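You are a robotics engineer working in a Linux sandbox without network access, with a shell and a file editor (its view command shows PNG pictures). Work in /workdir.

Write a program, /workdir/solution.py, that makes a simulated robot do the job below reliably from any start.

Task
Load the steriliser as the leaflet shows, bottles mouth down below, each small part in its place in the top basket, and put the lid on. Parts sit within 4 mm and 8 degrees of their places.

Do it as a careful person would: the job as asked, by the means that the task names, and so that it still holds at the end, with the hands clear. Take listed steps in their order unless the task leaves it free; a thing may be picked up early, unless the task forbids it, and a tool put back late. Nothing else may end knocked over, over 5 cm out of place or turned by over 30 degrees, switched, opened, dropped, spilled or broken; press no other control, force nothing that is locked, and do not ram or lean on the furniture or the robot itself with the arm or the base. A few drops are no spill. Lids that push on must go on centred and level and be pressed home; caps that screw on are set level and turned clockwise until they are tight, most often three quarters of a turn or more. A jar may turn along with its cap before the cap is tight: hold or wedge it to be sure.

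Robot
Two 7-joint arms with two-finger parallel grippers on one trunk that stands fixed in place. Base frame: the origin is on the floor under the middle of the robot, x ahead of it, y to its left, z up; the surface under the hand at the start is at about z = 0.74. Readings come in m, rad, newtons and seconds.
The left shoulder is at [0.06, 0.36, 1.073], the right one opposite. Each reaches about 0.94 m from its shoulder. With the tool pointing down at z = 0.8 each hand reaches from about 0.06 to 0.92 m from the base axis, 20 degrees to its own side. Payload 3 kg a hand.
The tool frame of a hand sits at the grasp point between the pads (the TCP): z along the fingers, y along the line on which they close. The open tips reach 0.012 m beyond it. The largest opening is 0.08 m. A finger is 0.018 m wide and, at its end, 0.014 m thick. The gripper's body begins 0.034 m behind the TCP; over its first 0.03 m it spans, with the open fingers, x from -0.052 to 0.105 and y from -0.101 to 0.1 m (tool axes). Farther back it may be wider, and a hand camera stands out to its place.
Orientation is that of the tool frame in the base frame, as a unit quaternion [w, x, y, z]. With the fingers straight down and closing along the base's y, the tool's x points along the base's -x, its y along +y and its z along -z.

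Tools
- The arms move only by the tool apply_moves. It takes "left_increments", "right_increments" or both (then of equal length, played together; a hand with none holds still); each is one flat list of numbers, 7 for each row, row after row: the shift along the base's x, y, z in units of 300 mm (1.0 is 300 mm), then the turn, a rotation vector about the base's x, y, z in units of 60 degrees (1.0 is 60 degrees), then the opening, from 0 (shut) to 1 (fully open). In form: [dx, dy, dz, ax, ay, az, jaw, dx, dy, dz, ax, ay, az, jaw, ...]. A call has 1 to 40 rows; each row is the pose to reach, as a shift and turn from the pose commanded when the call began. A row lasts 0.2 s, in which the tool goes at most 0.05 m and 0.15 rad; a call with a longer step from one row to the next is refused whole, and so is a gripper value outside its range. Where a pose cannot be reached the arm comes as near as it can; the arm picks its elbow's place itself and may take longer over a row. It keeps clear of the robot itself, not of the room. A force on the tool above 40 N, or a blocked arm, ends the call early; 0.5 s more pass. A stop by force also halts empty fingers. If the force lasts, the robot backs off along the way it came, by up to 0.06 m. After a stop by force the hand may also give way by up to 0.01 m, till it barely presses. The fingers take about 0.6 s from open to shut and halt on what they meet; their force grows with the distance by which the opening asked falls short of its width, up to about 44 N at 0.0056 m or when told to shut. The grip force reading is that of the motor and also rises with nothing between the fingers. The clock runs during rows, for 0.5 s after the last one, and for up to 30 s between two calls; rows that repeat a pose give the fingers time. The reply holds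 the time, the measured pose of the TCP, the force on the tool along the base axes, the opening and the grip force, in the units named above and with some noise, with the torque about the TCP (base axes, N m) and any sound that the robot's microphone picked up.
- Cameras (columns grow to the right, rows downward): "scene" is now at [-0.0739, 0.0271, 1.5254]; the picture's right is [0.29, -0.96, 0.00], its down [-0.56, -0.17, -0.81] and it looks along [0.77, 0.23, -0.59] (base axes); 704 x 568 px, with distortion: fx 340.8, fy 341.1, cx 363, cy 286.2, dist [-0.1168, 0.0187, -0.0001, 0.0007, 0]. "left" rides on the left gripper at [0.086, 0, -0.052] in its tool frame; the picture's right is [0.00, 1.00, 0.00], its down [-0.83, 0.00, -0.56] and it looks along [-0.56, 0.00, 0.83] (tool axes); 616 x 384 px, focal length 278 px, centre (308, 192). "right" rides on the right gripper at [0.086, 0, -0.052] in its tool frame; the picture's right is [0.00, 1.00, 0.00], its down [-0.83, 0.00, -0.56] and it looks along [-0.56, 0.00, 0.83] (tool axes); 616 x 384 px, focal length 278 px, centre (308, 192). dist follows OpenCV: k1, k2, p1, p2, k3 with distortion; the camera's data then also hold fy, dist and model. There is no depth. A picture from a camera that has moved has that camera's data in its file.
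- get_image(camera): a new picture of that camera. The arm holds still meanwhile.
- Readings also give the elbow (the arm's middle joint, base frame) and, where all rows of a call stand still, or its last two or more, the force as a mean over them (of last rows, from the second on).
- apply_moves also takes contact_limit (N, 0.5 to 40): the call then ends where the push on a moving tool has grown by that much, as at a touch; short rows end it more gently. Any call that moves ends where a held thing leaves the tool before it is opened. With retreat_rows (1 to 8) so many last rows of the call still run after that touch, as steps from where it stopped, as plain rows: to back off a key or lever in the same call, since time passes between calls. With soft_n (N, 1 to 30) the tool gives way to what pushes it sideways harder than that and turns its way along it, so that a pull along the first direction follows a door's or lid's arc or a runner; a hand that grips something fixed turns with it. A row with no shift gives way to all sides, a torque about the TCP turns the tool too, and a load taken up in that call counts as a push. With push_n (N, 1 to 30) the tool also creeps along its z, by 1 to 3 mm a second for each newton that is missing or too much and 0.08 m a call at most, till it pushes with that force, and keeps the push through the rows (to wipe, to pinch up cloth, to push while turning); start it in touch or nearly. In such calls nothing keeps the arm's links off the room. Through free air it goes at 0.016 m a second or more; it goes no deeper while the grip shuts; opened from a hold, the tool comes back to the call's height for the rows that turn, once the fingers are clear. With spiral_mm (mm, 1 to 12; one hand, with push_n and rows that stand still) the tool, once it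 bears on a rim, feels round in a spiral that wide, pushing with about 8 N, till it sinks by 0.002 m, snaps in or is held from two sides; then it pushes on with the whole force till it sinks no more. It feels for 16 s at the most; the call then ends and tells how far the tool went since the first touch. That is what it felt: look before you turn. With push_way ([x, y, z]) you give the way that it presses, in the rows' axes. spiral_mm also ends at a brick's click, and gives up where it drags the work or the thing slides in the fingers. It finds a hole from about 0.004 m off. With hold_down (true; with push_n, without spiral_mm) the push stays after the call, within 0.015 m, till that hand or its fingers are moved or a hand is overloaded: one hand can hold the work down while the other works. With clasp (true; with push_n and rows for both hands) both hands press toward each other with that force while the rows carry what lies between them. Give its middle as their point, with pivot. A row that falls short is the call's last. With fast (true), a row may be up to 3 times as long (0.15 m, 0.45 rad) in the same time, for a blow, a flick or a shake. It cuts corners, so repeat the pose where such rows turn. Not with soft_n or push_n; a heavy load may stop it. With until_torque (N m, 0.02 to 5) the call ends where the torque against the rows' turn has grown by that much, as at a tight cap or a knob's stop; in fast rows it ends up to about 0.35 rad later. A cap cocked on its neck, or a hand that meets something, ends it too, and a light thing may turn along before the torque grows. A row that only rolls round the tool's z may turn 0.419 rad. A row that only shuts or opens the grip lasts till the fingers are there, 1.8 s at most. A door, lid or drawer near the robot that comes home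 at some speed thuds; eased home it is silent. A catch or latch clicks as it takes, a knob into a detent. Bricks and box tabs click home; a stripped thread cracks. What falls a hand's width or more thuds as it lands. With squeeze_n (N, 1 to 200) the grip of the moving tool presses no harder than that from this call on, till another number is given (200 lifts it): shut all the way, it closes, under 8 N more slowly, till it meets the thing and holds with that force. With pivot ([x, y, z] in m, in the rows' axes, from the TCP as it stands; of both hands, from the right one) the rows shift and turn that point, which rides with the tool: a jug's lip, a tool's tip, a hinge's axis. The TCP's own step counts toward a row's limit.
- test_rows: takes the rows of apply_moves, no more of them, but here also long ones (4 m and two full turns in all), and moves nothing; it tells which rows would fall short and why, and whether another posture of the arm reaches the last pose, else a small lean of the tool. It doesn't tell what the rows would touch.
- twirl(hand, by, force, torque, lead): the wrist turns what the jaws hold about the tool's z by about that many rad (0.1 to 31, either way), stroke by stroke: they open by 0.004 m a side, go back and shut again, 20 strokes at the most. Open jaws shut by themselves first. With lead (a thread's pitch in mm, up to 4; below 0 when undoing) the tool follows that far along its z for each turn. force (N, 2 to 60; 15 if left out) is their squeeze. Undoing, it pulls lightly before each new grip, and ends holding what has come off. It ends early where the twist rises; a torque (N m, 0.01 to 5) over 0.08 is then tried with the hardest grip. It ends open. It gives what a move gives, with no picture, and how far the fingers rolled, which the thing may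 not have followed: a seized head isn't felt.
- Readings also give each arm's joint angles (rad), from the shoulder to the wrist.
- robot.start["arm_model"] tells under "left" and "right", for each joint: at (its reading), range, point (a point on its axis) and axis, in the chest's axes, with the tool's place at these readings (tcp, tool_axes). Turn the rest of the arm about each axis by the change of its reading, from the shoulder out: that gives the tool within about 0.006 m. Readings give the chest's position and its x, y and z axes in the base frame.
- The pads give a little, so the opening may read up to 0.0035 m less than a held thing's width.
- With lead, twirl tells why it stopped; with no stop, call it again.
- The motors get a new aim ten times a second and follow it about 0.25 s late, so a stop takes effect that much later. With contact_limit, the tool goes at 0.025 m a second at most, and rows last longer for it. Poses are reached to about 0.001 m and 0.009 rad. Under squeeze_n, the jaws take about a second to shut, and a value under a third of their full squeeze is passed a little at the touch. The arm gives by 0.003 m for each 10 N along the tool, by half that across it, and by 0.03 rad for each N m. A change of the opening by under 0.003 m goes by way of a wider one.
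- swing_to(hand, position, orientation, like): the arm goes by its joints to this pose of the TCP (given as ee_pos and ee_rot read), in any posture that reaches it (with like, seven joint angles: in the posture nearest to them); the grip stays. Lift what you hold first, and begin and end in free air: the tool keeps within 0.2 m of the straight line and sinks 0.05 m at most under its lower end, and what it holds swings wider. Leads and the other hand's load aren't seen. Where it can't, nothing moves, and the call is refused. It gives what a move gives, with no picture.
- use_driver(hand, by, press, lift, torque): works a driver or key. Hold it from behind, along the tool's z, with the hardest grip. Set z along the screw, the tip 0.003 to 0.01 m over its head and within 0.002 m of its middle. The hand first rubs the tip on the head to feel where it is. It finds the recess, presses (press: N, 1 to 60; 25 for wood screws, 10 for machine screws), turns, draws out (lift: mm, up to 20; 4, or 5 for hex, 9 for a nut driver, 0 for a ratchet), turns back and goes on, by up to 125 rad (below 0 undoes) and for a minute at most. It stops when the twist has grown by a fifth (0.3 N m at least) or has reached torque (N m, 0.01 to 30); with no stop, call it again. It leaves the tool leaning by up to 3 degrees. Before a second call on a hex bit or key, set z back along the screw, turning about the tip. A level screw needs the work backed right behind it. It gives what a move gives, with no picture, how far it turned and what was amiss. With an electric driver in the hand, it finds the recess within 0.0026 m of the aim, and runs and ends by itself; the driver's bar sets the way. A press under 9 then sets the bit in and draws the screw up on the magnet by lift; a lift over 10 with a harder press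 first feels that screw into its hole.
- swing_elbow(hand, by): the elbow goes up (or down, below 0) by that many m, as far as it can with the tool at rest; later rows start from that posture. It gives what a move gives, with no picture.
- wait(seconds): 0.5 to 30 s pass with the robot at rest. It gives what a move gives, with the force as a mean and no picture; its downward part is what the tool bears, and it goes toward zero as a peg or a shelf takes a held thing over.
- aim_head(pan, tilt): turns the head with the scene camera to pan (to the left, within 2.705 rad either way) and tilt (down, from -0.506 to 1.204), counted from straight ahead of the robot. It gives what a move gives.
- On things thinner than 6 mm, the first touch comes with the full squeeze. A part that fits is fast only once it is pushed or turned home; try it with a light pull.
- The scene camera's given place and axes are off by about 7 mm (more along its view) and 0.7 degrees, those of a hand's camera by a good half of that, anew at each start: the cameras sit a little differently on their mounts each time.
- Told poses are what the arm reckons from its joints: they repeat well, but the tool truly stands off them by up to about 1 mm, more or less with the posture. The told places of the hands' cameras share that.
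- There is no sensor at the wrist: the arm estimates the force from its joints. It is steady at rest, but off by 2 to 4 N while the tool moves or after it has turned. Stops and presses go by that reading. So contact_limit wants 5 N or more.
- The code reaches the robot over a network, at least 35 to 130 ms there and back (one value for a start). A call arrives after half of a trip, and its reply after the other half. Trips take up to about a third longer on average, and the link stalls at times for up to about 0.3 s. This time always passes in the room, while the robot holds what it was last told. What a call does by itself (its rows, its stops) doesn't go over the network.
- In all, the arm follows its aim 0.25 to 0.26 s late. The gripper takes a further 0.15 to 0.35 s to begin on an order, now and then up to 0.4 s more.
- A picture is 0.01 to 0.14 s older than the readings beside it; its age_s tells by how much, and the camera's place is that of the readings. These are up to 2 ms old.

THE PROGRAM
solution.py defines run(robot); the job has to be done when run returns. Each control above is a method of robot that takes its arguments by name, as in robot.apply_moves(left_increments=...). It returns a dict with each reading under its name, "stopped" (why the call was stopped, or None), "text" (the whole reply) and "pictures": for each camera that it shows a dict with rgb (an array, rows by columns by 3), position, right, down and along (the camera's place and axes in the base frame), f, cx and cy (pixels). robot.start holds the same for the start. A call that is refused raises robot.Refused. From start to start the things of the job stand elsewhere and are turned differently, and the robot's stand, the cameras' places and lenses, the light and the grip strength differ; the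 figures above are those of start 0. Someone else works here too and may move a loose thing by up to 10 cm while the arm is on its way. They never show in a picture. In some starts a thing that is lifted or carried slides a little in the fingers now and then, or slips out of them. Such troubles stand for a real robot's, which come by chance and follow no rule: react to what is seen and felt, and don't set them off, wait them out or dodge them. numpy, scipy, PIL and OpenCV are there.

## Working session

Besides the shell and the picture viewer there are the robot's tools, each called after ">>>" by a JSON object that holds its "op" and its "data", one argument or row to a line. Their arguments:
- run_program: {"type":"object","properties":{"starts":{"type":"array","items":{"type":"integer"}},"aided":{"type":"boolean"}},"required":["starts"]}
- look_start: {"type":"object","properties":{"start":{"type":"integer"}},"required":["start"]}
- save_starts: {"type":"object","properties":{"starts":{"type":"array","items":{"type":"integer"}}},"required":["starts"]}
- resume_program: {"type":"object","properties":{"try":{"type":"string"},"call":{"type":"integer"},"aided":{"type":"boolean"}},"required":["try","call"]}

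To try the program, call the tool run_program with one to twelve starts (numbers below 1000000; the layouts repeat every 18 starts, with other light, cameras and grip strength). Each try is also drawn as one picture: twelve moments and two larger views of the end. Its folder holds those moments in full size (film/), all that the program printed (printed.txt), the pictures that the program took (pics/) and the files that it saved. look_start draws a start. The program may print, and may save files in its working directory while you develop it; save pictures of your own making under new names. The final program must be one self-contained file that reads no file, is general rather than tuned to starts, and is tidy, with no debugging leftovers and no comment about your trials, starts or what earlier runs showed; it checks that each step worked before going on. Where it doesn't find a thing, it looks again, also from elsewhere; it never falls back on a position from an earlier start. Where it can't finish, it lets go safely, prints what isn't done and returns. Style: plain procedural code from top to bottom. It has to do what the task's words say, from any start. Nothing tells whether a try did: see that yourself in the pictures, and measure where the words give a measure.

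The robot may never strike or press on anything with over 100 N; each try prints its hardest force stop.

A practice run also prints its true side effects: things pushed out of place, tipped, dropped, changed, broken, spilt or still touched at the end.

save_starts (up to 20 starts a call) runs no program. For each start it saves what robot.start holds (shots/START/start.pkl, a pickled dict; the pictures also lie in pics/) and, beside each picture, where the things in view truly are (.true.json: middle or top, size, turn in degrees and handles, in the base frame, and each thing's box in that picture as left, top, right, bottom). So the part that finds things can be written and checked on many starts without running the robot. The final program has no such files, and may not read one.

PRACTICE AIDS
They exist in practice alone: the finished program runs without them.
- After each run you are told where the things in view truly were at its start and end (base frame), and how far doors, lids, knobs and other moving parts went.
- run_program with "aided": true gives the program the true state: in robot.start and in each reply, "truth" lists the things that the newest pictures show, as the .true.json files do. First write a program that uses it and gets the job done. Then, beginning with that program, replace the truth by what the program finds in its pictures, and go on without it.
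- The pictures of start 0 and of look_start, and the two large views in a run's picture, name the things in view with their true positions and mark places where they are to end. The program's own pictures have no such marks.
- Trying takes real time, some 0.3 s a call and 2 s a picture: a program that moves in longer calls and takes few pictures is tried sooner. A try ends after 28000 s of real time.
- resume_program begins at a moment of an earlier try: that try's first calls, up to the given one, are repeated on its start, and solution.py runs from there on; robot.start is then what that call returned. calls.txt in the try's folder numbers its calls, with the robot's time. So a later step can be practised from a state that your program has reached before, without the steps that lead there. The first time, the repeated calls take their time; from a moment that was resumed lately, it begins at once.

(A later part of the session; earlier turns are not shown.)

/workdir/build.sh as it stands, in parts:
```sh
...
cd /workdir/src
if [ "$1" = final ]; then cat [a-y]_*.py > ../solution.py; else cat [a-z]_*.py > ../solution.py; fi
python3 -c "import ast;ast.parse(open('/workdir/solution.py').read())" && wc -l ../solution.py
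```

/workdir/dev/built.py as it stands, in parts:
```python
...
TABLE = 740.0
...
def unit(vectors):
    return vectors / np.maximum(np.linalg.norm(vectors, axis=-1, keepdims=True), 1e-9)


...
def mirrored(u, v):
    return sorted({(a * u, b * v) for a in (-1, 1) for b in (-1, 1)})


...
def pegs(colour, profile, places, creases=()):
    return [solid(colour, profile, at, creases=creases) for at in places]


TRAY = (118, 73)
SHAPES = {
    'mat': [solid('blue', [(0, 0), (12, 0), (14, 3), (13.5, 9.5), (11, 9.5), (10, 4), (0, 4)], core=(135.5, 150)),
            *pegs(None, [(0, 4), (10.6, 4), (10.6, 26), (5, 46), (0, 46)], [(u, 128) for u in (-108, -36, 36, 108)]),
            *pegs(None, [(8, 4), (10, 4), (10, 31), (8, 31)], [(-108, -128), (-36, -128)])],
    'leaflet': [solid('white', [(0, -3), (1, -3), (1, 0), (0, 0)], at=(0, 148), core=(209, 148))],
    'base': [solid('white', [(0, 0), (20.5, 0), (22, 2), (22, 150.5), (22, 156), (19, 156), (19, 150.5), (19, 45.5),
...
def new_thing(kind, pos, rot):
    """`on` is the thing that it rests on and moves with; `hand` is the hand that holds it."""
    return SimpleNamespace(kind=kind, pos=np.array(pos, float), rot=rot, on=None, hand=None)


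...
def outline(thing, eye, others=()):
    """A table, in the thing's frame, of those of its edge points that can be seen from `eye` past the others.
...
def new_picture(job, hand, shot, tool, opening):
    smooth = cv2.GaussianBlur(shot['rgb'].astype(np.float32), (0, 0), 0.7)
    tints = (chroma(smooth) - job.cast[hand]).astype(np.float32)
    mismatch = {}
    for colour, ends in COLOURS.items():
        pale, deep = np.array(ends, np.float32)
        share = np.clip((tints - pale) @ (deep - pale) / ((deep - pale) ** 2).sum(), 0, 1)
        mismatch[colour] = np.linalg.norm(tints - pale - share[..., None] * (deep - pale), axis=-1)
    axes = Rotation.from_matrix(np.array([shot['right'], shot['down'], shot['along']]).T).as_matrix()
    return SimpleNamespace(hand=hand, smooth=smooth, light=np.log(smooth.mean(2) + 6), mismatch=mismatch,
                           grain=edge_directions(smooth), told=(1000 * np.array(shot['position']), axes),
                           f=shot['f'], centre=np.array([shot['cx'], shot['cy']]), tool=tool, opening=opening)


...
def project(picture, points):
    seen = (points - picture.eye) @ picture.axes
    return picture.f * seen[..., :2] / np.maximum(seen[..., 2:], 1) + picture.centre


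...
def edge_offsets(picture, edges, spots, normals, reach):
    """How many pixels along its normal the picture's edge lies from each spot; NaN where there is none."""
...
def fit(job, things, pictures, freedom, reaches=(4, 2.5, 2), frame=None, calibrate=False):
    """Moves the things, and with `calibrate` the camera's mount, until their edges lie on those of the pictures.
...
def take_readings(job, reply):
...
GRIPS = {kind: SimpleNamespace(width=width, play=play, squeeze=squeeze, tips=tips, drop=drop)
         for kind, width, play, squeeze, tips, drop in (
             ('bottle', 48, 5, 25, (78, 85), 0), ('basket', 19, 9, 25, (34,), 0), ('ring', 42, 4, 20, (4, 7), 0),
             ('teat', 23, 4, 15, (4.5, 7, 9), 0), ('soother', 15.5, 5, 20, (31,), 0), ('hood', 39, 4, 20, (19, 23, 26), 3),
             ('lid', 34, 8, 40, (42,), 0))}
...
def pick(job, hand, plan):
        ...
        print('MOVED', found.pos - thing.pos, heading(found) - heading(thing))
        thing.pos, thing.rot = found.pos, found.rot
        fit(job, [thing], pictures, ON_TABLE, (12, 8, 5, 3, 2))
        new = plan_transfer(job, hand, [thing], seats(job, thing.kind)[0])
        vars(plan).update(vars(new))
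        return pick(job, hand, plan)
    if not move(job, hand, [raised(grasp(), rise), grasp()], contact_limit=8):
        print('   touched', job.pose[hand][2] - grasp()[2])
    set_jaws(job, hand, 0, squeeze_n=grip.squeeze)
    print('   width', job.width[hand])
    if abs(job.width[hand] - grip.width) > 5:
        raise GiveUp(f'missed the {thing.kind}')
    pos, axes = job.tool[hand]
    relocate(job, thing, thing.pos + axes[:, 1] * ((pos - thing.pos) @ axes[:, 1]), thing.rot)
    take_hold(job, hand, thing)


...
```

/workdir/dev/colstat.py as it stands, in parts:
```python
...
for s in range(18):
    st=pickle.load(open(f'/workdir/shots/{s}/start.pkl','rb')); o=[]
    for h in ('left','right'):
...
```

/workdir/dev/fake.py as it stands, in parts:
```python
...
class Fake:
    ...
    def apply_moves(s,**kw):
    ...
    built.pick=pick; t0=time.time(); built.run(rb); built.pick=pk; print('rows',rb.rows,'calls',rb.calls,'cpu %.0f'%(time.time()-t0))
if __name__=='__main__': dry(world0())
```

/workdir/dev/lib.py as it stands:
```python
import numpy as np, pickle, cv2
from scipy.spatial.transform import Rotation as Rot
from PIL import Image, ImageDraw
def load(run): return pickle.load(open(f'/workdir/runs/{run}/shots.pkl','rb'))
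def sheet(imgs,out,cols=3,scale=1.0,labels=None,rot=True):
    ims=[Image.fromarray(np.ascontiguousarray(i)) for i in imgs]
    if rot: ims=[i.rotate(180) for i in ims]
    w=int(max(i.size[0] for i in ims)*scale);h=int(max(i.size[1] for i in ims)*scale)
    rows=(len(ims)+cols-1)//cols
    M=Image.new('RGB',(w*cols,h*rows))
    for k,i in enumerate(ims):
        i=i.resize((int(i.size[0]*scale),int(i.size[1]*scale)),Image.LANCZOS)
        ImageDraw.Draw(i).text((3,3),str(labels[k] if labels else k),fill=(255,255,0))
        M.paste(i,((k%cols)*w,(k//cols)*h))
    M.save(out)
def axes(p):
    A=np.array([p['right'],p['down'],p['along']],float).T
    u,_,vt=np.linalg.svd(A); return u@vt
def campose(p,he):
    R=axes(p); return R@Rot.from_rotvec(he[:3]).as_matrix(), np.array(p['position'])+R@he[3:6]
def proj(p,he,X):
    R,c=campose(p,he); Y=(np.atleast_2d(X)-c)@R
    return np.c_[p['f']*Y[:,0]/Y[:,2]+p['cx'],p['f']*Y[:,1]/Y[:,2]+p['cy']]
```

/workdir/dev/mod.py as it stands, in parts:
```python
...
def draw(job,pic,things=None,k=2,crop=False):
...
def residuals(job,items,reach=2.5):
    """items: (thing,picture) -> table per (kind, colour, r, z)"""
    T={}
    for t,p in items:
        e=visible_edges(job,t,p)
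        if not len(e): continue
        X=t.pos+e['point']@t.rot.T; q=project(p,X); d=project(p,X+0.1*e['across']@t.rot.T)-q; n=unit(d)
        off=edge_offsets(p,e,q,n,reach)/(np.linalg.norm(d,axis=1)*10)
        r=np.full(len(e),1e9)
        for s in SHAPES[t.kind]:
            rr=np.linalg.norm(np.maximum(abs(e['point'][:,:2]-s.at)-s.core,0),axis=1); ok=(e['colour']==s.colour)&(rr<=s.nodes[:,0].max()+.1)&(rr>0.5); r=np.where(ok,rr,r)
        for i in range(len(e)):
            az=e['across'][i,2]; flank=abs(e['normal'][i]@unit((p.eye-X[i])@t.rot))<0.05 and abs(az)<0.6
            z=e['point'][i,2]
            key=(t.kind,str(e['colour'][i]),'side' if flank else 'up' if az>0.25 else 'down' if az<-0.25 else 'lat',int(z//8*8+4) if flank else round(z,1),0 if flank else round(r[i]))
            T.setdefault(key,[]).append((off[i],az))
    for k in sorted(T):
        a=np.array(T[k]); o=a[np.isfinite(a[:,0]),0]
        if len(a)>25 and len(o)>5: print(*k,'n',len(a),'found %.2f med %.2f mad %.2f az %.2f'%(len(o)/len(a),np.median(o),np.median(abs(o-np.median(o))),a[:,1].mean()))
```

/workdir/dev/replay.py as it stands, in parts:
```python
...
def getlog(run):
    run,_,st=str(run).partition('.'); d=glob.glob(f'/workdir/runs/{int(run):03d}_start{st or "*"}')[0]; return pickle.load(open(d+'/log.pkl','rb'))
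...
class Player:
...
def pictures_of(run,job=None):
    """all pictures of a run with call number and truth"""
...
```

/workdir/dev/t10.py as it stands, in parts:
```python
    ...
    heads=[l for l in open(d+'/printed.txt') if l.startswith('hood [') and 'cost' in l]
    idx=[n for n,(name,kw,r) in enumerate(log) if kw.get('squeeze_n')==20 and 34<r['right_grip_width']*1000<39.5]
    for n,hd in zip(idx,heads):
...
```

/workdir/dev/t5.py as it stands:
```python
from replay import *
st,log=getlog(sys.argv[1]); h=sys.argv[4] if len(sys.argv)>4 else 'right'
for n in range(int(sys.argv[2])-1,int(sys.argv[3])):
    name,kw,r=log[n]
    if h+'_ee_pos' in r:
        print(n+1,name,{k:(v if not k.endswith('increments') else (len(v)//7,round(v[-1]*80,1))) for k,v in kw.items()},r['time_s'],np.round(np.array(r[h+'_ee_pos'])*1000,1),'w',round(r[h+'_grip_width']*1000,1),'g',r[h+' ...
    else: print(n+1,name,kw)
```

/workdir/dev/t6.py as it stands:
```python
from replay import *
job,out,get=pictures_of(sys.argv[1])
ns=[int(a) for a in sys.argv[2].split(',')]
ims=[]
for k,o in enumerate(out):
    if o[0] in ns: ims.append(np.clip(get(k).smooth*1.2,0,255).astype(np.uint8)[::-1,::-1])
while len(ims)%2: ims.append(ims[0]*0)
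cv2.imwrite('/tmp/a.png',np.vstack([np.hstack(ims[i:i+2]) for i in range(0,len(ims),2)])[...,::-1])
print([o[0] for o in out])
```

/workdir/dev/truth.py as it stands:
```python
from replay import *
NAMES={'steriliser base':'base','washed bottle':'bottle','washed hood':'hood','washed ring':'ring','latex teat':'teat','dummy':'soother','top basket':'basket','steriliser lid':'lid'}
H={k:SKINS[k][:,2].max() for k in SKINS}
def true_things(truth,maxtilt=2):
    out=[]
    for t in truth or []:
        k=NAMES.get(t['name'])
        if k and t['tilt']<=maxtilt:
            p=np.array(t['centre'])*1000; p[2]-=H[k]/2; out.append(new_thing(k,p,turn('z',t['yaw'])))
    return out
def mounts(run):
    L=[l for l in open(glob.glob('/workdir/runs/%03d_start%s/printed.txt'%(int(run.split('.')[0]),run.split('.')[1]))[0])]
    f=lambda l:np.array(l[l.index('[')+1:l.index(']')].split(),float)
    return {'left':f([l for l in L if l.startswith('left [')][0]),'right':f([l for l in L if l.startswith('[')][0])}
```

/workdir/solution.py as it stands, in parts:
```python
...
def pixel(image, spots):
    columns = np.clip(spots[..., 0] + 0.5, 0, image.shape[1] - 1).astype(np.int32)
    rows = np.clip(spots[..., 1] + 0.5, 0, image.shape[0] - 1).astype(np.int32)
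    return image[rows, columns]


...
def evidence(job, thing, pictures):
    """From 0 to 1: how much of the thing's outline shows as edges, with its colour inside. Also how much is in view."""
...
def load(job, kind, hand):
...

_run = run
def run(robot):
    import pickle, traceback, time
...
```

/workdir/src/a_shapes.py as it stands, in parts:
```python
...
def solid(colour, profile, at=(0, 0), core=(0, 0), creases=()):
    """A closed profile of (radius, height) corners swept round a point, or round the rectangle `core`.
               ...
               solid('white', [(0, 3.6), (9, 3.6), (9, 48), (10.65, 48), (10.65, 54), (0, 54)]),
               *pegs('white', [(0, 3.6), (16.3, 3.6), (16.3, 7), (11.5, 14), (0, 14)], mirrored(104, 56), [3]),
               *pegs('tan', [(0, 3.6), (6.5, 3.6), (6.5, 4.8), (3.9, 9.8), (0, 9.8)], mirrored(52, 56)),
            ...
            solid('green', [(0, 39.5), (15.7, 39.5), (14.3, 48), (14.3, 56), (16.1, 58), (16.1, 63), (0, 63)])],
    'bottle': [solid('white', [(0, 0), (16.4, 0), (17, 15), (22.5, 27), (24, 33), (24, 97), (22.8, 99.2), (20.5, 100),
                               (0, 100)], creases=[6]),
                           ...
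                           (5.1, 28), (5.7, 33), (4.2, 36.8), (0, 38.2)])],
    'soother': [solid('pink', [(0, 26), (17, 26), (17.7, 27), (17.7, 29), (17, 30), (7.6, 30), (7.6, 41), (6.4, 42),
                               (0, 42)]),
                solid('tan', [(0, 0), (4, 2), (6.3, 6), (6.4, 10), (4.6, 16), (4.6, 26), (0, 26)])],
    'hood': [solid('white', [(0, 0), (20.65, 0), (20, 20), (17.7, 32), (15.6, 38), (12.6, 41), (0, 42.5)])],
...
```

View /tmp/a.png

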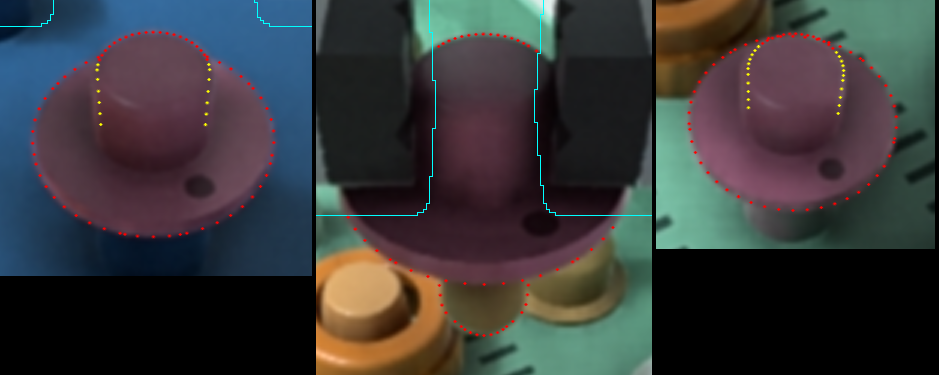

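```bash
cd /workdir && cat > dev/t11.py <<'E'
from truth import *
import copy
kind=sys.argv[2]
if len(sys.argv)>3:
    exec(open(sys.argv[3]).read())
sq=GRIPS[kind].squeeze; W=GRIPS[kind].width
mat,hand,post=[],[],[]
job0=None
for run in sys.argv[1].split(','):
    job,out,get=pictures_of(run); job.mount=mounts(run); st,log=getlog(run); ns=[o[0] for o in out]
    survey=[get(k) for k in range(11) if out[k][1]=='right']
    for n,(name,kw,r) in enumerate(log):
        if kw.get('squeeze_n')==sq and 'right_increments' in kw and abs(r['right_grip_width']*1000-W+1)<2.2 and not log[n+1][2]['stopped'] and n+3 in ns:
            pre,inh,aft=get(ns.index(n-1)),get(ns.index(n+3)),get(ns.index(n+7))
            take_readings(job,r); P,A=job.tool['right']; z0={'soother':4.7}.get(kind,4)
            t=new_thing(kind,np.r_[(P+6*A[:,2])[:2],TABLE+z0],np.eye(3)); job.things=[t]
            fit(job,[t],survey+[pre],np.array([5,5,5,0,0,0.]),(5,4,2.5,2,2)); mat+=[(copy.copy(t),p) for p in [pre]]
            P2,A2=inh.tool; u=new_thing(kind,P2+A2@(A.T@(t.pos-P)),A2@A.T); job.things=[u]
            y=A2[:,1]; u.pos=u.pos+y*((P2-u.pos+20*u.rot[:,2]*0)@y); hand.append((copy.copy(u),inh)); q=u.pos
            fit(job,[u],[inh],np.array([5,1,5,0,0,0.]),(8,5,4,2.5,2),frame=inh.tool)
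            v=new_thing(kind,np.r_[(aft.tool[0]+6*aft.tool[1][:,2])[:2],894],np.eye(3)); job.things=[v]
            fit(job,[v],[aft],np.array([5,5,5,0,0,0.]),(10,8,5,4,2.5,2)); post.append((v,aft))
            print(run,'mat z %.1f'%(t.pos[2]-TABLE),'w %.1f'%(1000*r['right_grip_width']),'in hand',((u.pos-q)@A2).round(1),'post z %.1f'%v.pos[2])
job.things=[]
for name,L in (('mat',mat),('hand',hand),('post',post)):
    print(name); residuals(job,L,4)
E
python dev/t11.py 8.1,8.3,8.4,8.8,8.9,8.10 soother
```

```text
8.1 mat z 5.3 w 15.3 in hand [-1.1  0.7  1.3] post z 891.1
8.1 mat z 5.1 w 15.6 in hand [0.  0.3 0.4] post z 895.3
8.3 mat z 4.5 w 15.8 in hand [-0.4  0.5  0.1] post z 895.4
8.3 mat z 4.6 w 15.8 in hand [-0.   0.1  0.8] post z 895.3
8.4 mat z 4.8 w 15.6 in hand [-0.6 -0.1  0.2] post z 895.3
8.4 mat z 4.8 w 15.6 in hand [0.  0.3 0.5] post z 895.4
8.8 mat z 4.6 w 15.7 in hand [-0.6  0.4  0.9] post z 895.1
8.8 mat z 3.9 w 15.7 in hand [-1.2  0.2 -0.5] post z 895.2
8.9 mat z 4.3 w 15.7 in hand [-0.5  0.3  0.2] post z 895.4
8.9 mat z 4.6 w 15.6 in hand [-0.5  0.4  0.6] post z 894.7
8.10 mat z 4.9 w 15.4 in hand [-2.6  0.   2.2] post z 895.5
8.10 mat z 5.2 w 15.9 in hand [-1.2 -0.5  0.3] post z 893.6
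mat
soother pink down 26.0 17 n 71 found 1.00 med 0.28 mad 0.17 az -0.64
soother pink down 27.0 18 n 101 found 1.00 med 0.19 mad 0.15 az -0.49
soother pink lat 27.0 18 n 50 found 1.00 med 0.17 mad 0.30 az -0.13
soother pink lat 29.0 18 n 43 found 1.00 med 0.14 mad 0.26 az 0.12
soother pink lat 41.0 8 n 39 found 0.95 med 0.45 mad 0.35 az 0.13
soother pink side 28 0 n 151 found 0.98 med 0.19 mad 0.25 az -0.00
soother pink side 36 0 n 96 found 0.93 med 0.84 mad 0.26 az 0.00
soother pink side 44 0 n 29 found 1.00 med 0.27 mad 0.18 az 0.44
soother pink up 29.0 18 n 60 found 1.00 med -0.00 mad 0.18 az 0.48
soother pink up 30.0 17 n 109 found 0.99 med 0.00 mad 0.15 az 0.68
soother pink up 41.0 8 n 186 found 1.00 med 0.11 mad 0.13 az 0.63
soother pink up 42.0 6 n 48 found 1.00 med -0.23 mad 0.16 az 0.83
soother tan down 6.0 6 n 29 found 0.59 med -1.94 mad 0.17 az -0.42
soother tan side 4 0 n 71 found 0.24 med -1.12 mad 0.44 az -0.41
hand
soother pink down 26.0 17 n 145 found 1.00 med -0.04 mad 0.27 az -0.71
soother pink down 27.0 18 n 50 found 1.00 med -0.10 mad 0.30 az -0.49
soother pink side 28 0 n 47 found 1.00 med -0.24 mad 0.37 az -0.45
soother pink up 42.0 6 n 167 found 0.99 med -0.30 mad 0.24 az 0.87
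soother tan down 2.0 4 n 86 found 0.99 med -0.63 mad 0.35 az -0.64
soother tan side 4 0 n 80 found 1.00 med -0.32 mad 0.30 az -0.33
soother tan side 12 0 n 48 found 0.98 med -0.17 mad 0.29 az 0.10
post
soother pink down 27.0 18 n 123 found 1.00 med -0.08 mad 0.21 az -0.45
soother pink lat 27.0 18 n 64 found 1.00 med -0.03 mad 0.16 az -0.12
soother pink lat 29.0 18 n 57 found 1.00 med 0.05 mad 0.10 az 0.12
soother pink lat 41.0 8 n 55 found 0.96 med 0.50 mad 0.16 az 0.13
soother pink side 28 0 n 152 found 0.99 med 0.00 mad 0.13 az 0.06
soother pink side 36 0 n 96 found 0.96 med 0.85 mad 0.19 az 0.00
soother pink side 44 0 n 36 found 0.97 med 0.34 mad 0.47 az 0.42
soother pink up 29.0 18 n 88 found 1.00 med -0.04 mad 0.07 az 0.48
soother pink up 30.0 17 n 121 found 1.00 med -0.06 mad 0.10 az 0.64
soother pink up 41.0 8 n 198 found 0.99 med 0.09 mad 0.16 az 0.57
soother tan down 6.0 6 n 57 found 0.91 med -0.58 mad 0.55 az -0.44
soother tan side 4 0 n 28 found 0.64 med -0.89 mad 0.84 az -0.39
```

```bash
cd /workdir && python - <<'E'
s=open('src/a_shapes.py').read()
s=s.replace("""[(0, 26), (17, 26), (17.7, 27), (17.7, 29), (17, 30), (7.6, 30), (7.6, 41), (6.4, 42),
                               (0, 42)]),
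                solid('tan', [(0, 0), (4, 2), (6.3, 6), (6.4, 10), (4.6, 16), (4.6, 26), (0, 26)])],""","""[(0, 26), (17.1, 26), (17.8, 27), (17.8, 29), (17, 30), (8.4, 30), (8.3, 40.4),
                               (6.4, 41.7), (0, 41.8)]),
                solid('tan', [(0, 0.7), (3.6, 2.3), (6, 6), (6.2, 10), (4.5, 16), (4.5, 26), (0, 26)])],""")
open('src/a_shapes.py','w').write(s)
s=open('dev/mod.py').read()
s=s.replace("T.setdefault(key,[]).append((off[i],az))","T.setdefault(key,[]).append((off[i],az,G[i]))")
s=s.replace("        r=np.full(len(e),1e9)\n","        r=np.full(len(e),1e9); G=(pixel(p.grain,q)*(n@(1,-1j))**2).real\n")
s=s.replace("az %.2f'%(len(o)/len(a),np.median(o),np.median(abs(o-np.median(o))),a[:,1].mean()))","az %.2f ev %.2f'%(len(o)/len(a),np.median(o),np.median(abs(o-np.median(o))),a[:,1].mean(),a[:,2].mean()))")
s=s.replace("len(a)>25 and","len(a)>max(25,0.012*sum(map(len,T.values()))) and")
open('dev/mod.py','w').write(s)
E
cat > dev/collect.py <<'E'
from truth import *
import io,contextlib,copy,pickle
def collect(run):
    """(stage, thing, picture, all things) for each single-picture check of the run as it was made"""
    import importlib.util
    d=glob.glob('/workdir/runs/%03d_start%s'%(int(run.split('.')[0]),run.split('.')[1]))[0]
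    src=open(d+'/solution.py').read().split('\n_run = run')[0]; m=types.ModuleType('old'); exec(src,m.__dict__)
    pl=Player(run); items=[]; ph=m.photograph; ev=m.evidence
    def photo(job,hand): p=ph(job,hand); p.n=pl.i; return p
    def evid(job,thing,pics):
        r=ev(job,thing,pics)
        if len(pics)==1:
            if items and items[-1][0]==pics[0].n and items[-1][1]==job.things.index(thing): items.pop()
            items.append((pics[0].n,[t is thing for t in job.things].index(True),[(t.kind,t.pos,t.rot,t.hand) for t in job.things],r))
        return r
    m.photograph=photo; m.evidence=lambda job,thing,pics:evid(job,thing,pics)
    def evid(job,thing,pics):
        r=ev(job,thing,pics)
        if len(pics)==1 and any(t is thing for t in job.things):
            i=[t is thing for t in job.things].index(True)
            if items and items[-1][:2]==(pics[0].n,i): items.pop()
            items.append((pics[0].n,i,[(t.kind,t.pos,t.rot,t.hand) for t in job.things],r))
        return r
    with contextlib.redirect_stdout(io.StringIO()):
        try: m.run(pl)
        except End: pass
    pickle.dump(items,open(d+'/checks.pkl','wb')); print(run,len(items))
def checks(run,kinds):
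    d=glob.glob('/workdir/runs/%03d_start%s'%(int(run.split('.')[0]),run.split('.')[1]))[0]
    job,out,get=pictures_of(run); job.mount=mounts(run); ns=[o[0] for o in out]
    for n,i,T,r in pickle.load(open(d+'/checks.pkl','rb')):
        if T[i][0] in kinds:
            j=copy.copy(job); j.things=[new_thing(*t[:3]) for t in T]; j.things[i].hand=T[i][3]
            yield j,j.things[i],get(ns.index(n)),r
if __name__=='__main__':
    for run in sys.argv[1].split(','): collect(run)
E
(python dev/collect.py 8.1,8.3,8.4,8.6 & python dev/collect.py 8.8,8.9,8.10,8.11; wait)
cat > dev/t12.py <<'E'
from collect import *
kind=sys.argv[1]; L={}
for run in '8.1 8.3 8.4 8.6 8.8 8.9 8.10 8.11'.split():
    for j,t,p,r in list(checks(run,[kind]))[:int(sys.argv[2])]:
        if r[0]>0.4:
            fit(j,[t],[p],np.array([2,2,2,1,1,1.]),(3,2)); L.setdefault(p.hand,[]).append((j,t,p))
for h in L:
    print(h,np.round(np.quantile([evidence(j,t,[p])[0] for j,t,p in L[h]],(0,.1,.5,1)),2))
    import mod
    ve=mod.visible_edges; J={id(t):j for j,t,p in L[h]}; mod.visible_edges=lambda job,t,p:ve(J[id(t)],t,p)
    residuals(None,[(t,p) for j,t,p in L[h]],4); mod.visible_edges=ve
E
python dev/t12.py basket 10; python dev/t12.py lid 10
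```

```text
8.1 70
8.3 75
8.4 78
8.6 69
8.8 79
8.9 75
8.10 71
8.11 74
left [0.42 0.46 0.59 0.68]
basket green up 30.0 19 n 2578 found 1.00 med -0.05 mad 0.09 az 0.84 ev 0.89
basket green up 30.0 22 n 2570 found 0.99 med 0.03 mad 0.06 az 0.82 ev 0.83
basket pink down 3.6 10 n 551 found 0.99 med -0.12 mad 0.07 az -0.59 ev 0.82
basket pink side 20 0 n 346 found 1.00 med 0.13 mad 0.18 az 0.00 ev 0.66
basket pink up 27.4 8 n 555 found 0.74 med 1.09 mad 0.27 az 0.65 ev 0.43
basket pink up 27.4 10 n 586 found 0.98 med 0.93 mad 0.60 az 0.68 ev 0.41
basket tan down 3.6 6 n 585 found 1.00 med -0.00 mad 0.13 az -0.52 ev 0.90
basket tan down 3.6 10 n 602 found 1.00 med 0.11 mad 0.07 az -0.49 ev 0.86
basket tan down 25.7 8 n 613 found 0.57 med -1.76 mad 0.46 az -0.48 ev 0.11
basket tan lat 3.6 10 n 478 found 1.00 med 0.15 mad 0.10 az -0.12 ev 0.77
basket tan lat 25.7 8 n 790 found 1.00 med 0.61 mad 0.39 az -0.01 ev 0.74
basket tan side 4 0 n 894 found 0.96 med 0.30 mad 0.32 az 0.17 ev 0.58
basket tan side 12 0 n 786 found 0.98 med 0.47 mad 0.29 az 0.14 ev 0.66
basket tan side 20 0 n 524 found 1.00 med 0.78 mad 0.22 az 0.12 ev 0.78
basket tan up 9.8 4 n 429 found 0.65 med 1.82 mad 0.56 az 0.65 ev -0.02
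basket tan up 25.7 8 n 1404 found 0.43 med 1.28 mad 0.35 az 0.59 ev 0.17
basket white down 3.6 16 n 1502 found 0.95 med -0.11 mad 0.12 az -0.59 ev 0.66
basket white lat 14.0 12 n 376 found 0.97 med -0.52 mad 0.51 az -0.00 ev 0.59
basket white side 4 0 n 764 found 0.92 med 0.31 mad 0.29 az 0.19 ev 0.48
basket white side 12 0 n 627 found 0.74 med 0.89 mad 0.84 az 0.44 ev 0.11
basket white up 7.0 16 n 344 found 0.95 med 0.71 mad 0.55 az 0.48 ev 0.27
basket white up 14.0 11 n 526 found 0.42 med 0.85 mad 0.79 az 0.63 ev 0.21
basket white up 14.0 12 n 2242 found 0.42 med 1.07 mad 1.02 az 0.68 ev 0.19
basket white up 54.0 11 n 318 found 1.00 med 0.07 mad 0.08 az 0.68 ev 0.91
right [0.57 0.59 0.64 0.71]
basket green down 30.0 19 n 1761 found 0.99 med 0.08 mad 0.06 az -0.53 ev 0.92
basket green down 30.0 22 n 556 found 0.95 med 0.13 mad 0.03 az -0.35 ev 0.88
basket green lat 5.5 22 n 716 found 1.00 med -0.06 mad 0.19 az -0.14 ev 0.85
basket green lat 30.0 19 n 1421 found 0.90 med 0.05 mad 0.04 az 0.00 ev 0.84
basket green lat 30.0 22 n 1293 found 0.99 med 0.10 mad 0.06 az 0.00 ev 0.87
basket green up 30.0 19 n 4498 found 1.00 med -0.03 mad 0.11 az 0.78 ev 0.90
basket green up 30.0 22 n 5677 found 1.00 med 0.04 mad 0.07 az 0.75 ev 0.83
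basket pink down 3.6 10 n 666 found 0.98 med -0.14 mad 0.08 az -0.55 ev 0.81
basket pink up 27.4 8 n 672 found 1.00 med 1.09 mad 0.39 az 0.60 ev 0.59
basket pink up 27.4 10 n 776 found 1.00 med 0.91 mad 0.59 az 0.63 ev 0.55
basket tan down 3.6 6 n 995 found 1.00 med -0.01 mad 0.09 az -0.50 ev 0.87
basket tan down 25.7 8 n 1079 found 0.71 med -0.27 mad 1.09 az -0.47 ev 0.35
basket tan lat 25.7 8 n 1107 found 0.98 med 0.70 mad 0.44 az 0.00 ev 0.62
basket tan side 4 0 n 1258 found 0.94 med 0.47 mad 0.51 az 0.24 ev 0.48
basket tan side 12 0 n 920 found 0.96 med 0.67 mad 0.39 az 0.20 ev 0.43
basket tan side 20 0 n 738 found 0.99 med 0.91 mad 0.23 az 0.12 ev 0.46
basket tan up 9.8 4 n 954 found 0.78 med 1.84 mad 0.39 az 0.62 ev -0.07
basket tan up 25.7 8 n 1843 found 0.56 med 1.17 mad 0.49 az 0.57 ev 0.25
basket white down 3.6 16 n 2002 found 0.90 med -0.12 mad 0.13 az -0.57 ev 0.70
basket white lat 3.6 16 n 556 found 0.90 med 0.04 mad 0.16 az -0.12 ev 0.63
basket white lat 14.0 12 n 874 found 0.98 med -0.30 mad 0.56 az 0.01 ev 0.62
basket white side 4 0 n 1180 found 0.96 med 0.29 mad 0.37 az 0.18 ev 0.52
basket white side 12 0 n 820 found 0.82 med 1.00 mad 0.99 az 0.45 ev 0.10
basket white up 7.0 16 n 600 found 0.95 med 0.99 mad 0.64 az 0.46 ev 0.38
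basket white up 14.0 11 n 824 found 0.59 med 1.29 mad 1.03 az 0.67 ev 0.31
basket white up 14.0 12 n 3320 found 0.54 med 1.26 mad 0.98 az 0.66 ev 0.24
left [0.5  0.54 0.67 0.81]
lid green lat 39.5 16 n 319 found 0.93 med 0.09 mad 0.41 az -0.07 ev 0.69
lid green lat 58.0 16 n 243 found 0.86 med 0.93 mad 0.49 az -0.10 ev 0.56
lid green lat 63.0 16 n 203 found 0.73 med 1.22 mad 0.43 az 0.13 ev 0.40
lid green side 60 0 n 131 found 0.85 med 1.15 mad 0.54 az -0.05 ev 0.46
lid green up 63.0 16 n 373 found 0.77 med 0.80 mad 0.47 az 0.55 ev 0.53
lid white down 4.7 19 n 4352 found 0.81 med -0.22 mad 0.29 az -0.58 ev 0.60
lid white up 9.7 22 n 4357 found 0.97 med -0.09 mad 0.14 az 0.59 ev 0.79
```

```bash
cd /workdir && cat > dev/t13.py <<'E'
from collect import *
ims=[]
for run,kind,i,box in (('8.3','basket',2,(0,384,0,616)),('8.3','lid',0,(0,384,0,616))):
    j,t,p,r=list(checks(run,[kind]))[i]
    im=draw(j,p,[t],k=2)[::-1,::-1]; ims.append(im[:620])
cv2.imwrite('/tmp/a.png',np.vstack(ims)[...,::-1])
E
python dev/t13.py
```

```text
(no output)
```

View /tmp/a.png

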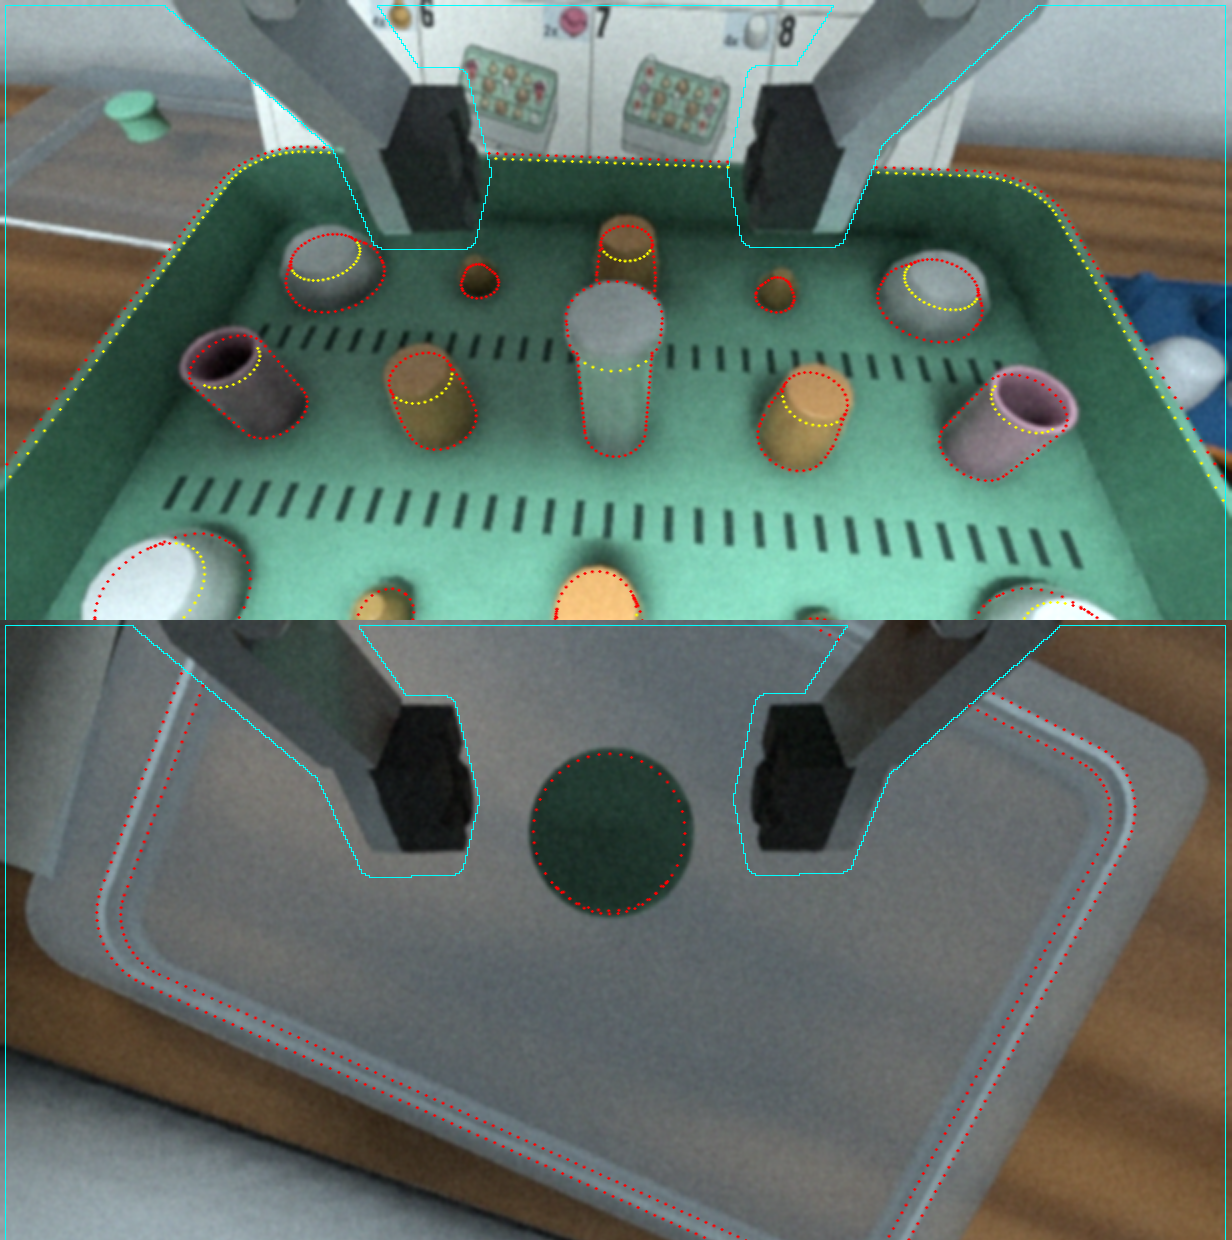

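```bash
cd /workdir && cat > dev/t14.py <<'E'
from collect import *
from scipy.optimize import least_squares
kind=sys.argv[1]
def basket(p):
    return SHAPES['basket'][:2]+[*pegs('white', [(0, 3.6), (p[0], 3.6), (p[0], p[1]), (p[2], p[3]), (0, p[3])], mirrored(104, 56), [3]),
               *pegs('tan', [(0, 3.6), (p[4], 3.6), (p[4], p[5]), (p[6], p[7]), (0, p[7])], mirrored(52, 56)),
               *pegs('tan', [(0, 3.6), (p[8], 3.6), (p[8], p[9]), (p[10], p[11]), (0, p[11])],mirrored(52, 0) + mirrored(0, 56), [3]),
               *pegs('pink', [(p[12], 3.6), (p[13], 3.6), (p[13], p[14]), (p[12], p[14])], mirrored(104, 0))]
def lid(p):
    return [solid('white', [(p[0], p[1]), (22, p[1]), (22, p[2]), (p[0], p[2])], core=TRAY),SHAPES['lid'][1],
            solid('green', [(0, p[3]), (p[4], p[3]), (p[5], 48), (p[5], p[6]), (p[7], p[8]), (p[7], p[9]), (0, p[9])])]
mk,p={'basket':(basket,[16.3,9,11.5,17.6,6.5,7,3.9,13.4,10.1,14,8.4,29.3,7.9,9.7,31]),'lid':(lid,[19,4.7,9.7,39.5,15.7,14.3,56,17,58.5,64])}[kind]
p=np.array(p,float); SHAPES[kind]=mk(p); items=[]
for run in '8.1 8.3 8.4 8.6 8.8 8.9 8.10 8.11'.split():
    C=list(checks(run,[kind]))
    for j,t,pic,r in (C[0:7:2] if kind=='basket' else C):
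        if r[0]>0.4: items.append((j,t,pic))
    if kind=='lid':
        job,out,get=pictures_of(run); job.mount=mounts(run); j,t=C[0][:2]
        for k in range(11):
            if out[k][1]=='left': items.append((j,t,get(k)))
def refit():
    G={}
    for j,t,pic in items: G.setdefault(id(t),(j,t,[]))[2].append(pic)
    for j,t,P in G.values(): fit(j,[t],P,np.array([2,2,2,1,1,1.]),(3,2))
def cost(p):
    SHAPES[kind]=mk(p); o=[]
    for j,t,pic in items:
        e=outline(t,pic.eye); X=t.pos+e['point']@t.rot.T; q=project(pic,X); ok=pixel(pic.free,q)
        if ok.any():
            n=unit(project(pic,X+.1*e['across']@t.rot.T)-q); o.append(edge_offsets(pic,e[ok],q[ok],n[ok],3))
    o=np.nan_to_num(np.concatenate(o),nan=3); return np.mean(1-1/(1+(o/0.7)**2))
for step in (1,.5,.25):
    refit(); c=cost(p)
    for i in range(len(p)):
        for s in (step,-step):
            while True:
                q=p.copy(); q[i]+=s*(1 if kind=='lid' else .7); d=cost(q)
                if d<c-2e-4: p,c=q,d
                else: break
    SHAPES[kind]=mk(p); print(round(c,4),p.round(1).tolist(),np.round(np.quantile([evidence(j,t,[pic])[0] for j,t,pic in items],(0,.1,.5,1)),2),flush=True)
E
(timeout 550 python dev/t14.py basket > /tmp/b.txt & timeout 550 python dev/t14.py lid; wait; cat /tmp/b.txt)
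```

```text
0.4477 [19.0, 4.7, 9.7, 39.5, 15.7, 15.3, 56.0, 17.0, 58.5, 63.0] [0.   0.61 0.77 0.93]
0.4401 [19.0, 5.2, 9.7, 39.5, 15.7, 15.3, 56.0, 17.0, 58.5, 63.0] [0.   0.62 0.77 0.94]
0.4165 [19.0, 5.4, 9.4, 39.5, 15.7, 15.0, 56.0, 17.2, 58.5, 62.8] [0.   0.62 0.78 0.94]
0.2812 [16.3, 11.1, 11.5, 17.6, 6.5, 8.4, 3.9, 13.4, 10.1, 18.2, 8.4, 29.3, 8.6, 9.7, 31.0] [0.66 0.78 0.83 0.87]
0.2685 [16.3, 11.1, 11.5, 17.6, 6.5, 8.8, 3.9, 13.8, 10.4, 17.8, 8.4, 29.3, 8.2, 9.7, 31.0] [0.76 0.79 0.83 0.86]
0.2565 [16.3, 11.1, 11.5, 17.8, 6.5, 8.8, 3.9, 13.8, 10.3, 17.8, 8.4, 29.5, 8.2, 9.7, 31.0] [0.76 0.79 0.83 0.87]
```

```bash
cd /workdir && python - <<'E'
s=open('src/a_shapes.py').read()
a=s.index("               *pegs('white', [(0, 3.6), (16.3"); b=s.index("    'bottle': [")
s=s[:a]+"""               *pegs('white', [(0, 3.6), (16.3, 3.6), (16.3, 11), (11.5, 17.8), (0, 17.8)], mirrored(104, 56), [3]),
               *pegs('tan', [(0, 3.6), (6.5, 3.6), (6.5, 8.8), (3.9, 13.8), (0, 13.8)], mirrored(52, 56)),
               *pegs('tan', [(0, 3.6), (10.3, 3.6), (10.3, 17.8), (8.4, 29.5), (0, 29.5)],
                     mirrored(52, 0) + mirrored(0, 56), [3]),
               *pegs('pink', [(8.2, 3.6), (9.7, 3.6), (9.7, 31), (8.2, 31)], mirrored(104, 0))],
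    'lid': [solid('white', [(19, 5.4), (22, 5.4), (22, 9.5), (19, 9.5)], core=TRAY),
            solid('clear', [(0, 0), (18, 0), (20, 36), (17, 39.5), (0, 39.5)], core=TRAY),
            solid('green', [(0, 39.5), (15.7, 39.5), (15, 48), (15, 56), (17.2, 58.5), (17.2, 62.8), (0, 62.8)])],
"""+s[b:]
open('src/a_shapes.py','w').write(s)
E
cat > dev/t15.py <<'E'
from mod import *
ims=[]
for s in range(18):
    st=pickle.load(open(f'/workdir/shots/{s}/start.pkl','rb')); out=None
    X,Y=np.mgrid[1100:200:-5,900:-800:-5]; P=np.stack([X,Y,0*X+740],-1).astype(float)
    out=np.zeros(X.shape+(3,),np.uint8)
    for cam in ('scene','left','right'):
        p=st['pictures'][cam]; A=np.array([p['right'],p['down'],p['along']]).T; q=(P-1000*np.array(p['position']))@A
        uv=q[...,:2]/q[...,2:]; r2=(uv**2).sum(-1,keepdims=True); d=p.get('dist',[0,0]) 
        uv=(uv*(1+d[0]*r2+d[1]*r2**2)*p['f']+(p['cx'],p['cy'])).astype(np.float32)
        h,w=p['rgb'].shape[:2]; ok=(q[...,2]>0)&(uv[...,0]>0)&(uv[...,0]<w)&(uv[...,1]>0)&(uv[...,1]<h*(1 if cam=='scene' else .65))
        im=cv2.remap(p['rgb'],uv,None,cv2.INTER_LINEAR); out[ok]=im[ok]
    for x in (400,500): out[(1100-x)//5,::4]=(255,255,0)
    out[::4,180]=(255,255,0); cv2.putText(out,str(s),(3,15),0,.5,(0,255,0)); ims.append(out)
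ims+=[ims[0]*0]*2
cv2.imwrite('/tmp/a.png',np.vstack([np.hstack(ims[i:i+4]) for i in range(0,20,4)])[...,::-1])
E
python dev/t15.py
```

```text
(no output)
```

View /tmp/a.png

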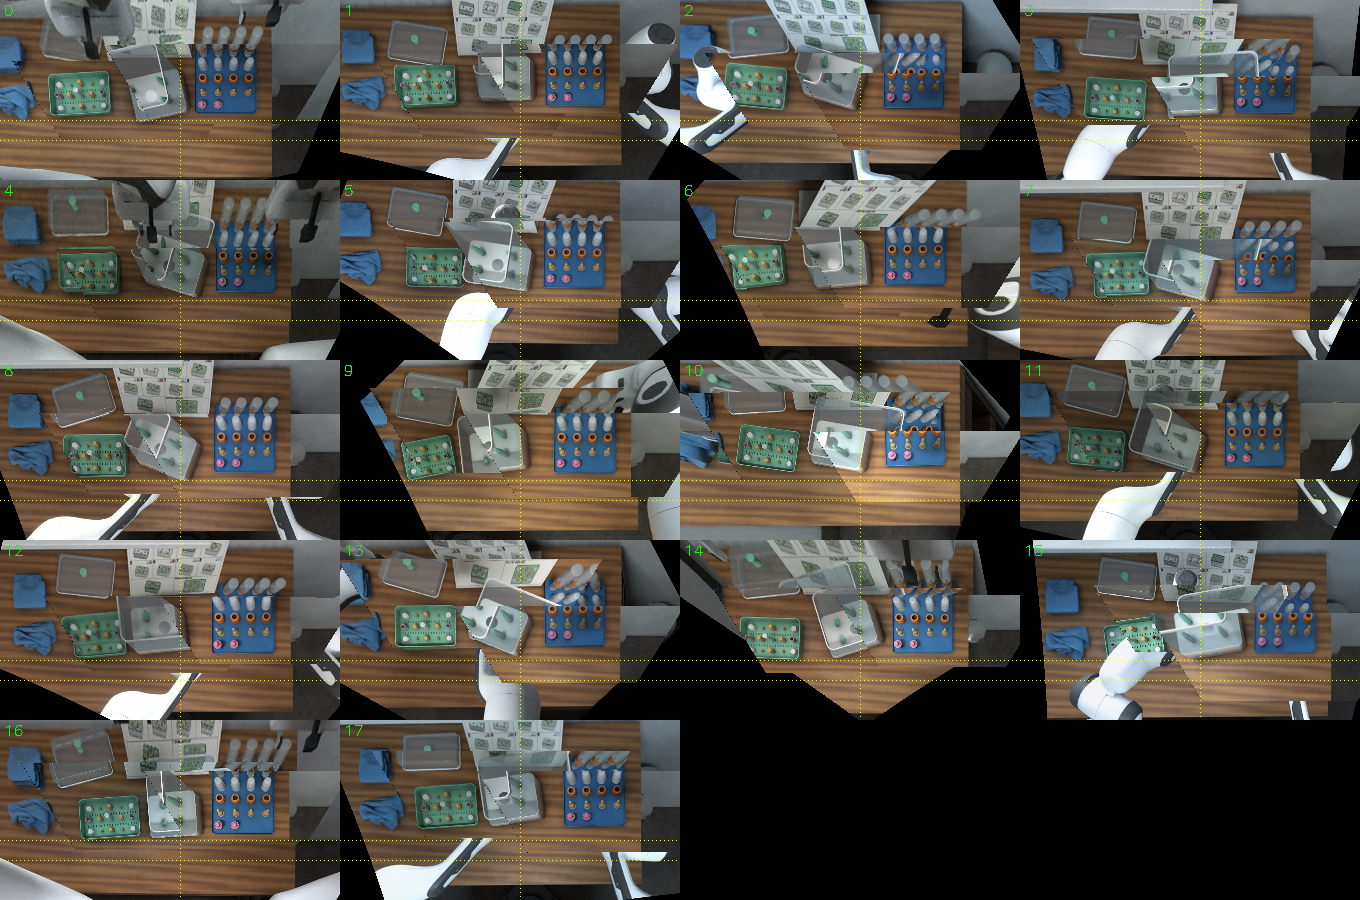

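```bash
cd /workdir && grep -v '^ *$' runs/006_start0/printed.txt | tail -22 | cut -c1-170; python dev/t5.py 6.0 67 84 left | cut -c1-215; python dev/t6.py 6.0 66,70,72,76,78,79,80
```

```text
bottle [ 828. -256.  743.] [-72.  -40.   45.5] cost 5 tip 78 yaw 160>160 tilt 0
   track bottle 0.45 179 [ 0.5 -0.3 -0.1] lean 0.1 turn -0.0
   width 47.0
   in hand 0.43 136 [-0.3  0.7 -0.3] [-0.3 -0.2 -0. ]
   track base 0.89 236 [ 0.8 -0.6  0. ] lean 0.0 turn -0.2
   down False [ 0.2  0.3 -0.6]
   track bottle 0.30 178 [-1.9  0.6  0.7] lean 2.7 turn -0.0
   off [-0.1  0.3  0. ] True
Traceback (most recent call last):
  File "solution.py", line 996, in run
    _run(Rec())
    ~~~~^^^^^^^
  File "solution.py", line 969, in run
    load(job, kind, hand)
    ~~~~^^^^^^^^^^^^^^^^^
  File "solution.py", line 940, in load
    plan = plan_transfer(job, hand, things, seat)
  File "solution.py", line 831, in plan_transfer
    grip, plans = GRIPS[things[0].kind], []
                        ~~~~~~^^^
IndexError: list index out of range
calls 52 time [136.3] cpu 26Traceback (most recent call last):
  File "/workdir/dev/t5.py", line 4, in <module>
    name,kw,r=log[n]
              ~~~^^^
IndexError: list index out of range
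Traceback (most recent call last):
  File "/workdir/dev/t6.py", line 8, in <module>
    cv2.imwrite('/tmp/a.png',np.vstack([np.hstack(ims[i:i+2]) for i in range(0,len(ims),2)])[...,::-1])
                             ~~~~~~~~~^^^^^^^^^^^^^^^^^^^^^^^^^^^^^^^^^^^^^^^^^^^^^^^^^^^^^^
ValueError: need at least one array to concatenate
```

View /tmp/a.png

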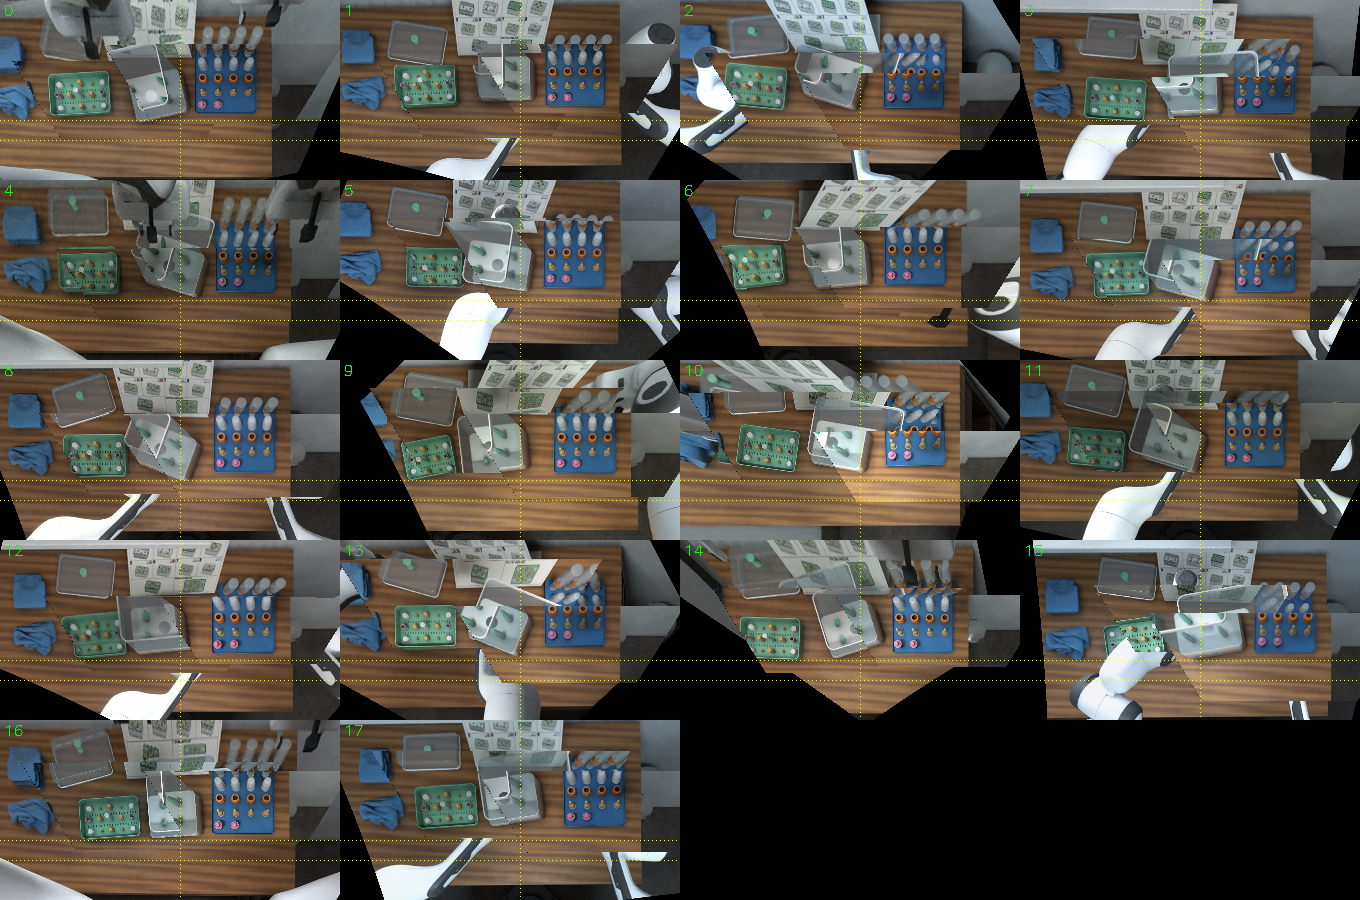

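```bash
cd /workdir && cat > solution.py <<'E'
import numpy as np
def run(robot):
    def go(dz, jaw, dx=0, dy=0, **k):
        r = robot.apply_moves(right_increments=[dx/300, dy/300, dz/300, 0, 0, 0, jaw/80]*3, **k)
        return r
    def look(tag, r):
        t = robot.get_image(camera='right')['truth']
        b = min((x for x in t if 'bottle' in x['name']), key=lambda x: np.hypot(x['centre'][0]-.632, x['centre'][1]+.018))
        print(tag, r['time_s'], r['right_ee_pos'], r['right_grip_width'], r['right_grip_force'], r['right_wrist_force'], b['centre'], b['tilt'])
    look('held', go(0, 0))
    look('open', go(0, 58))
    look('up20', go(20, 58))
    look('wait', robot.wait(seconds=8))
    look('down', go(-20, 58))
    look('open66', go(0, 66))
    look('up20', go(20, 66))
    look('down', go(-20, 66))
    look('open76', go(0, 76))
    look('up20', go(20, 76))
E
```

```text
(no output)
```

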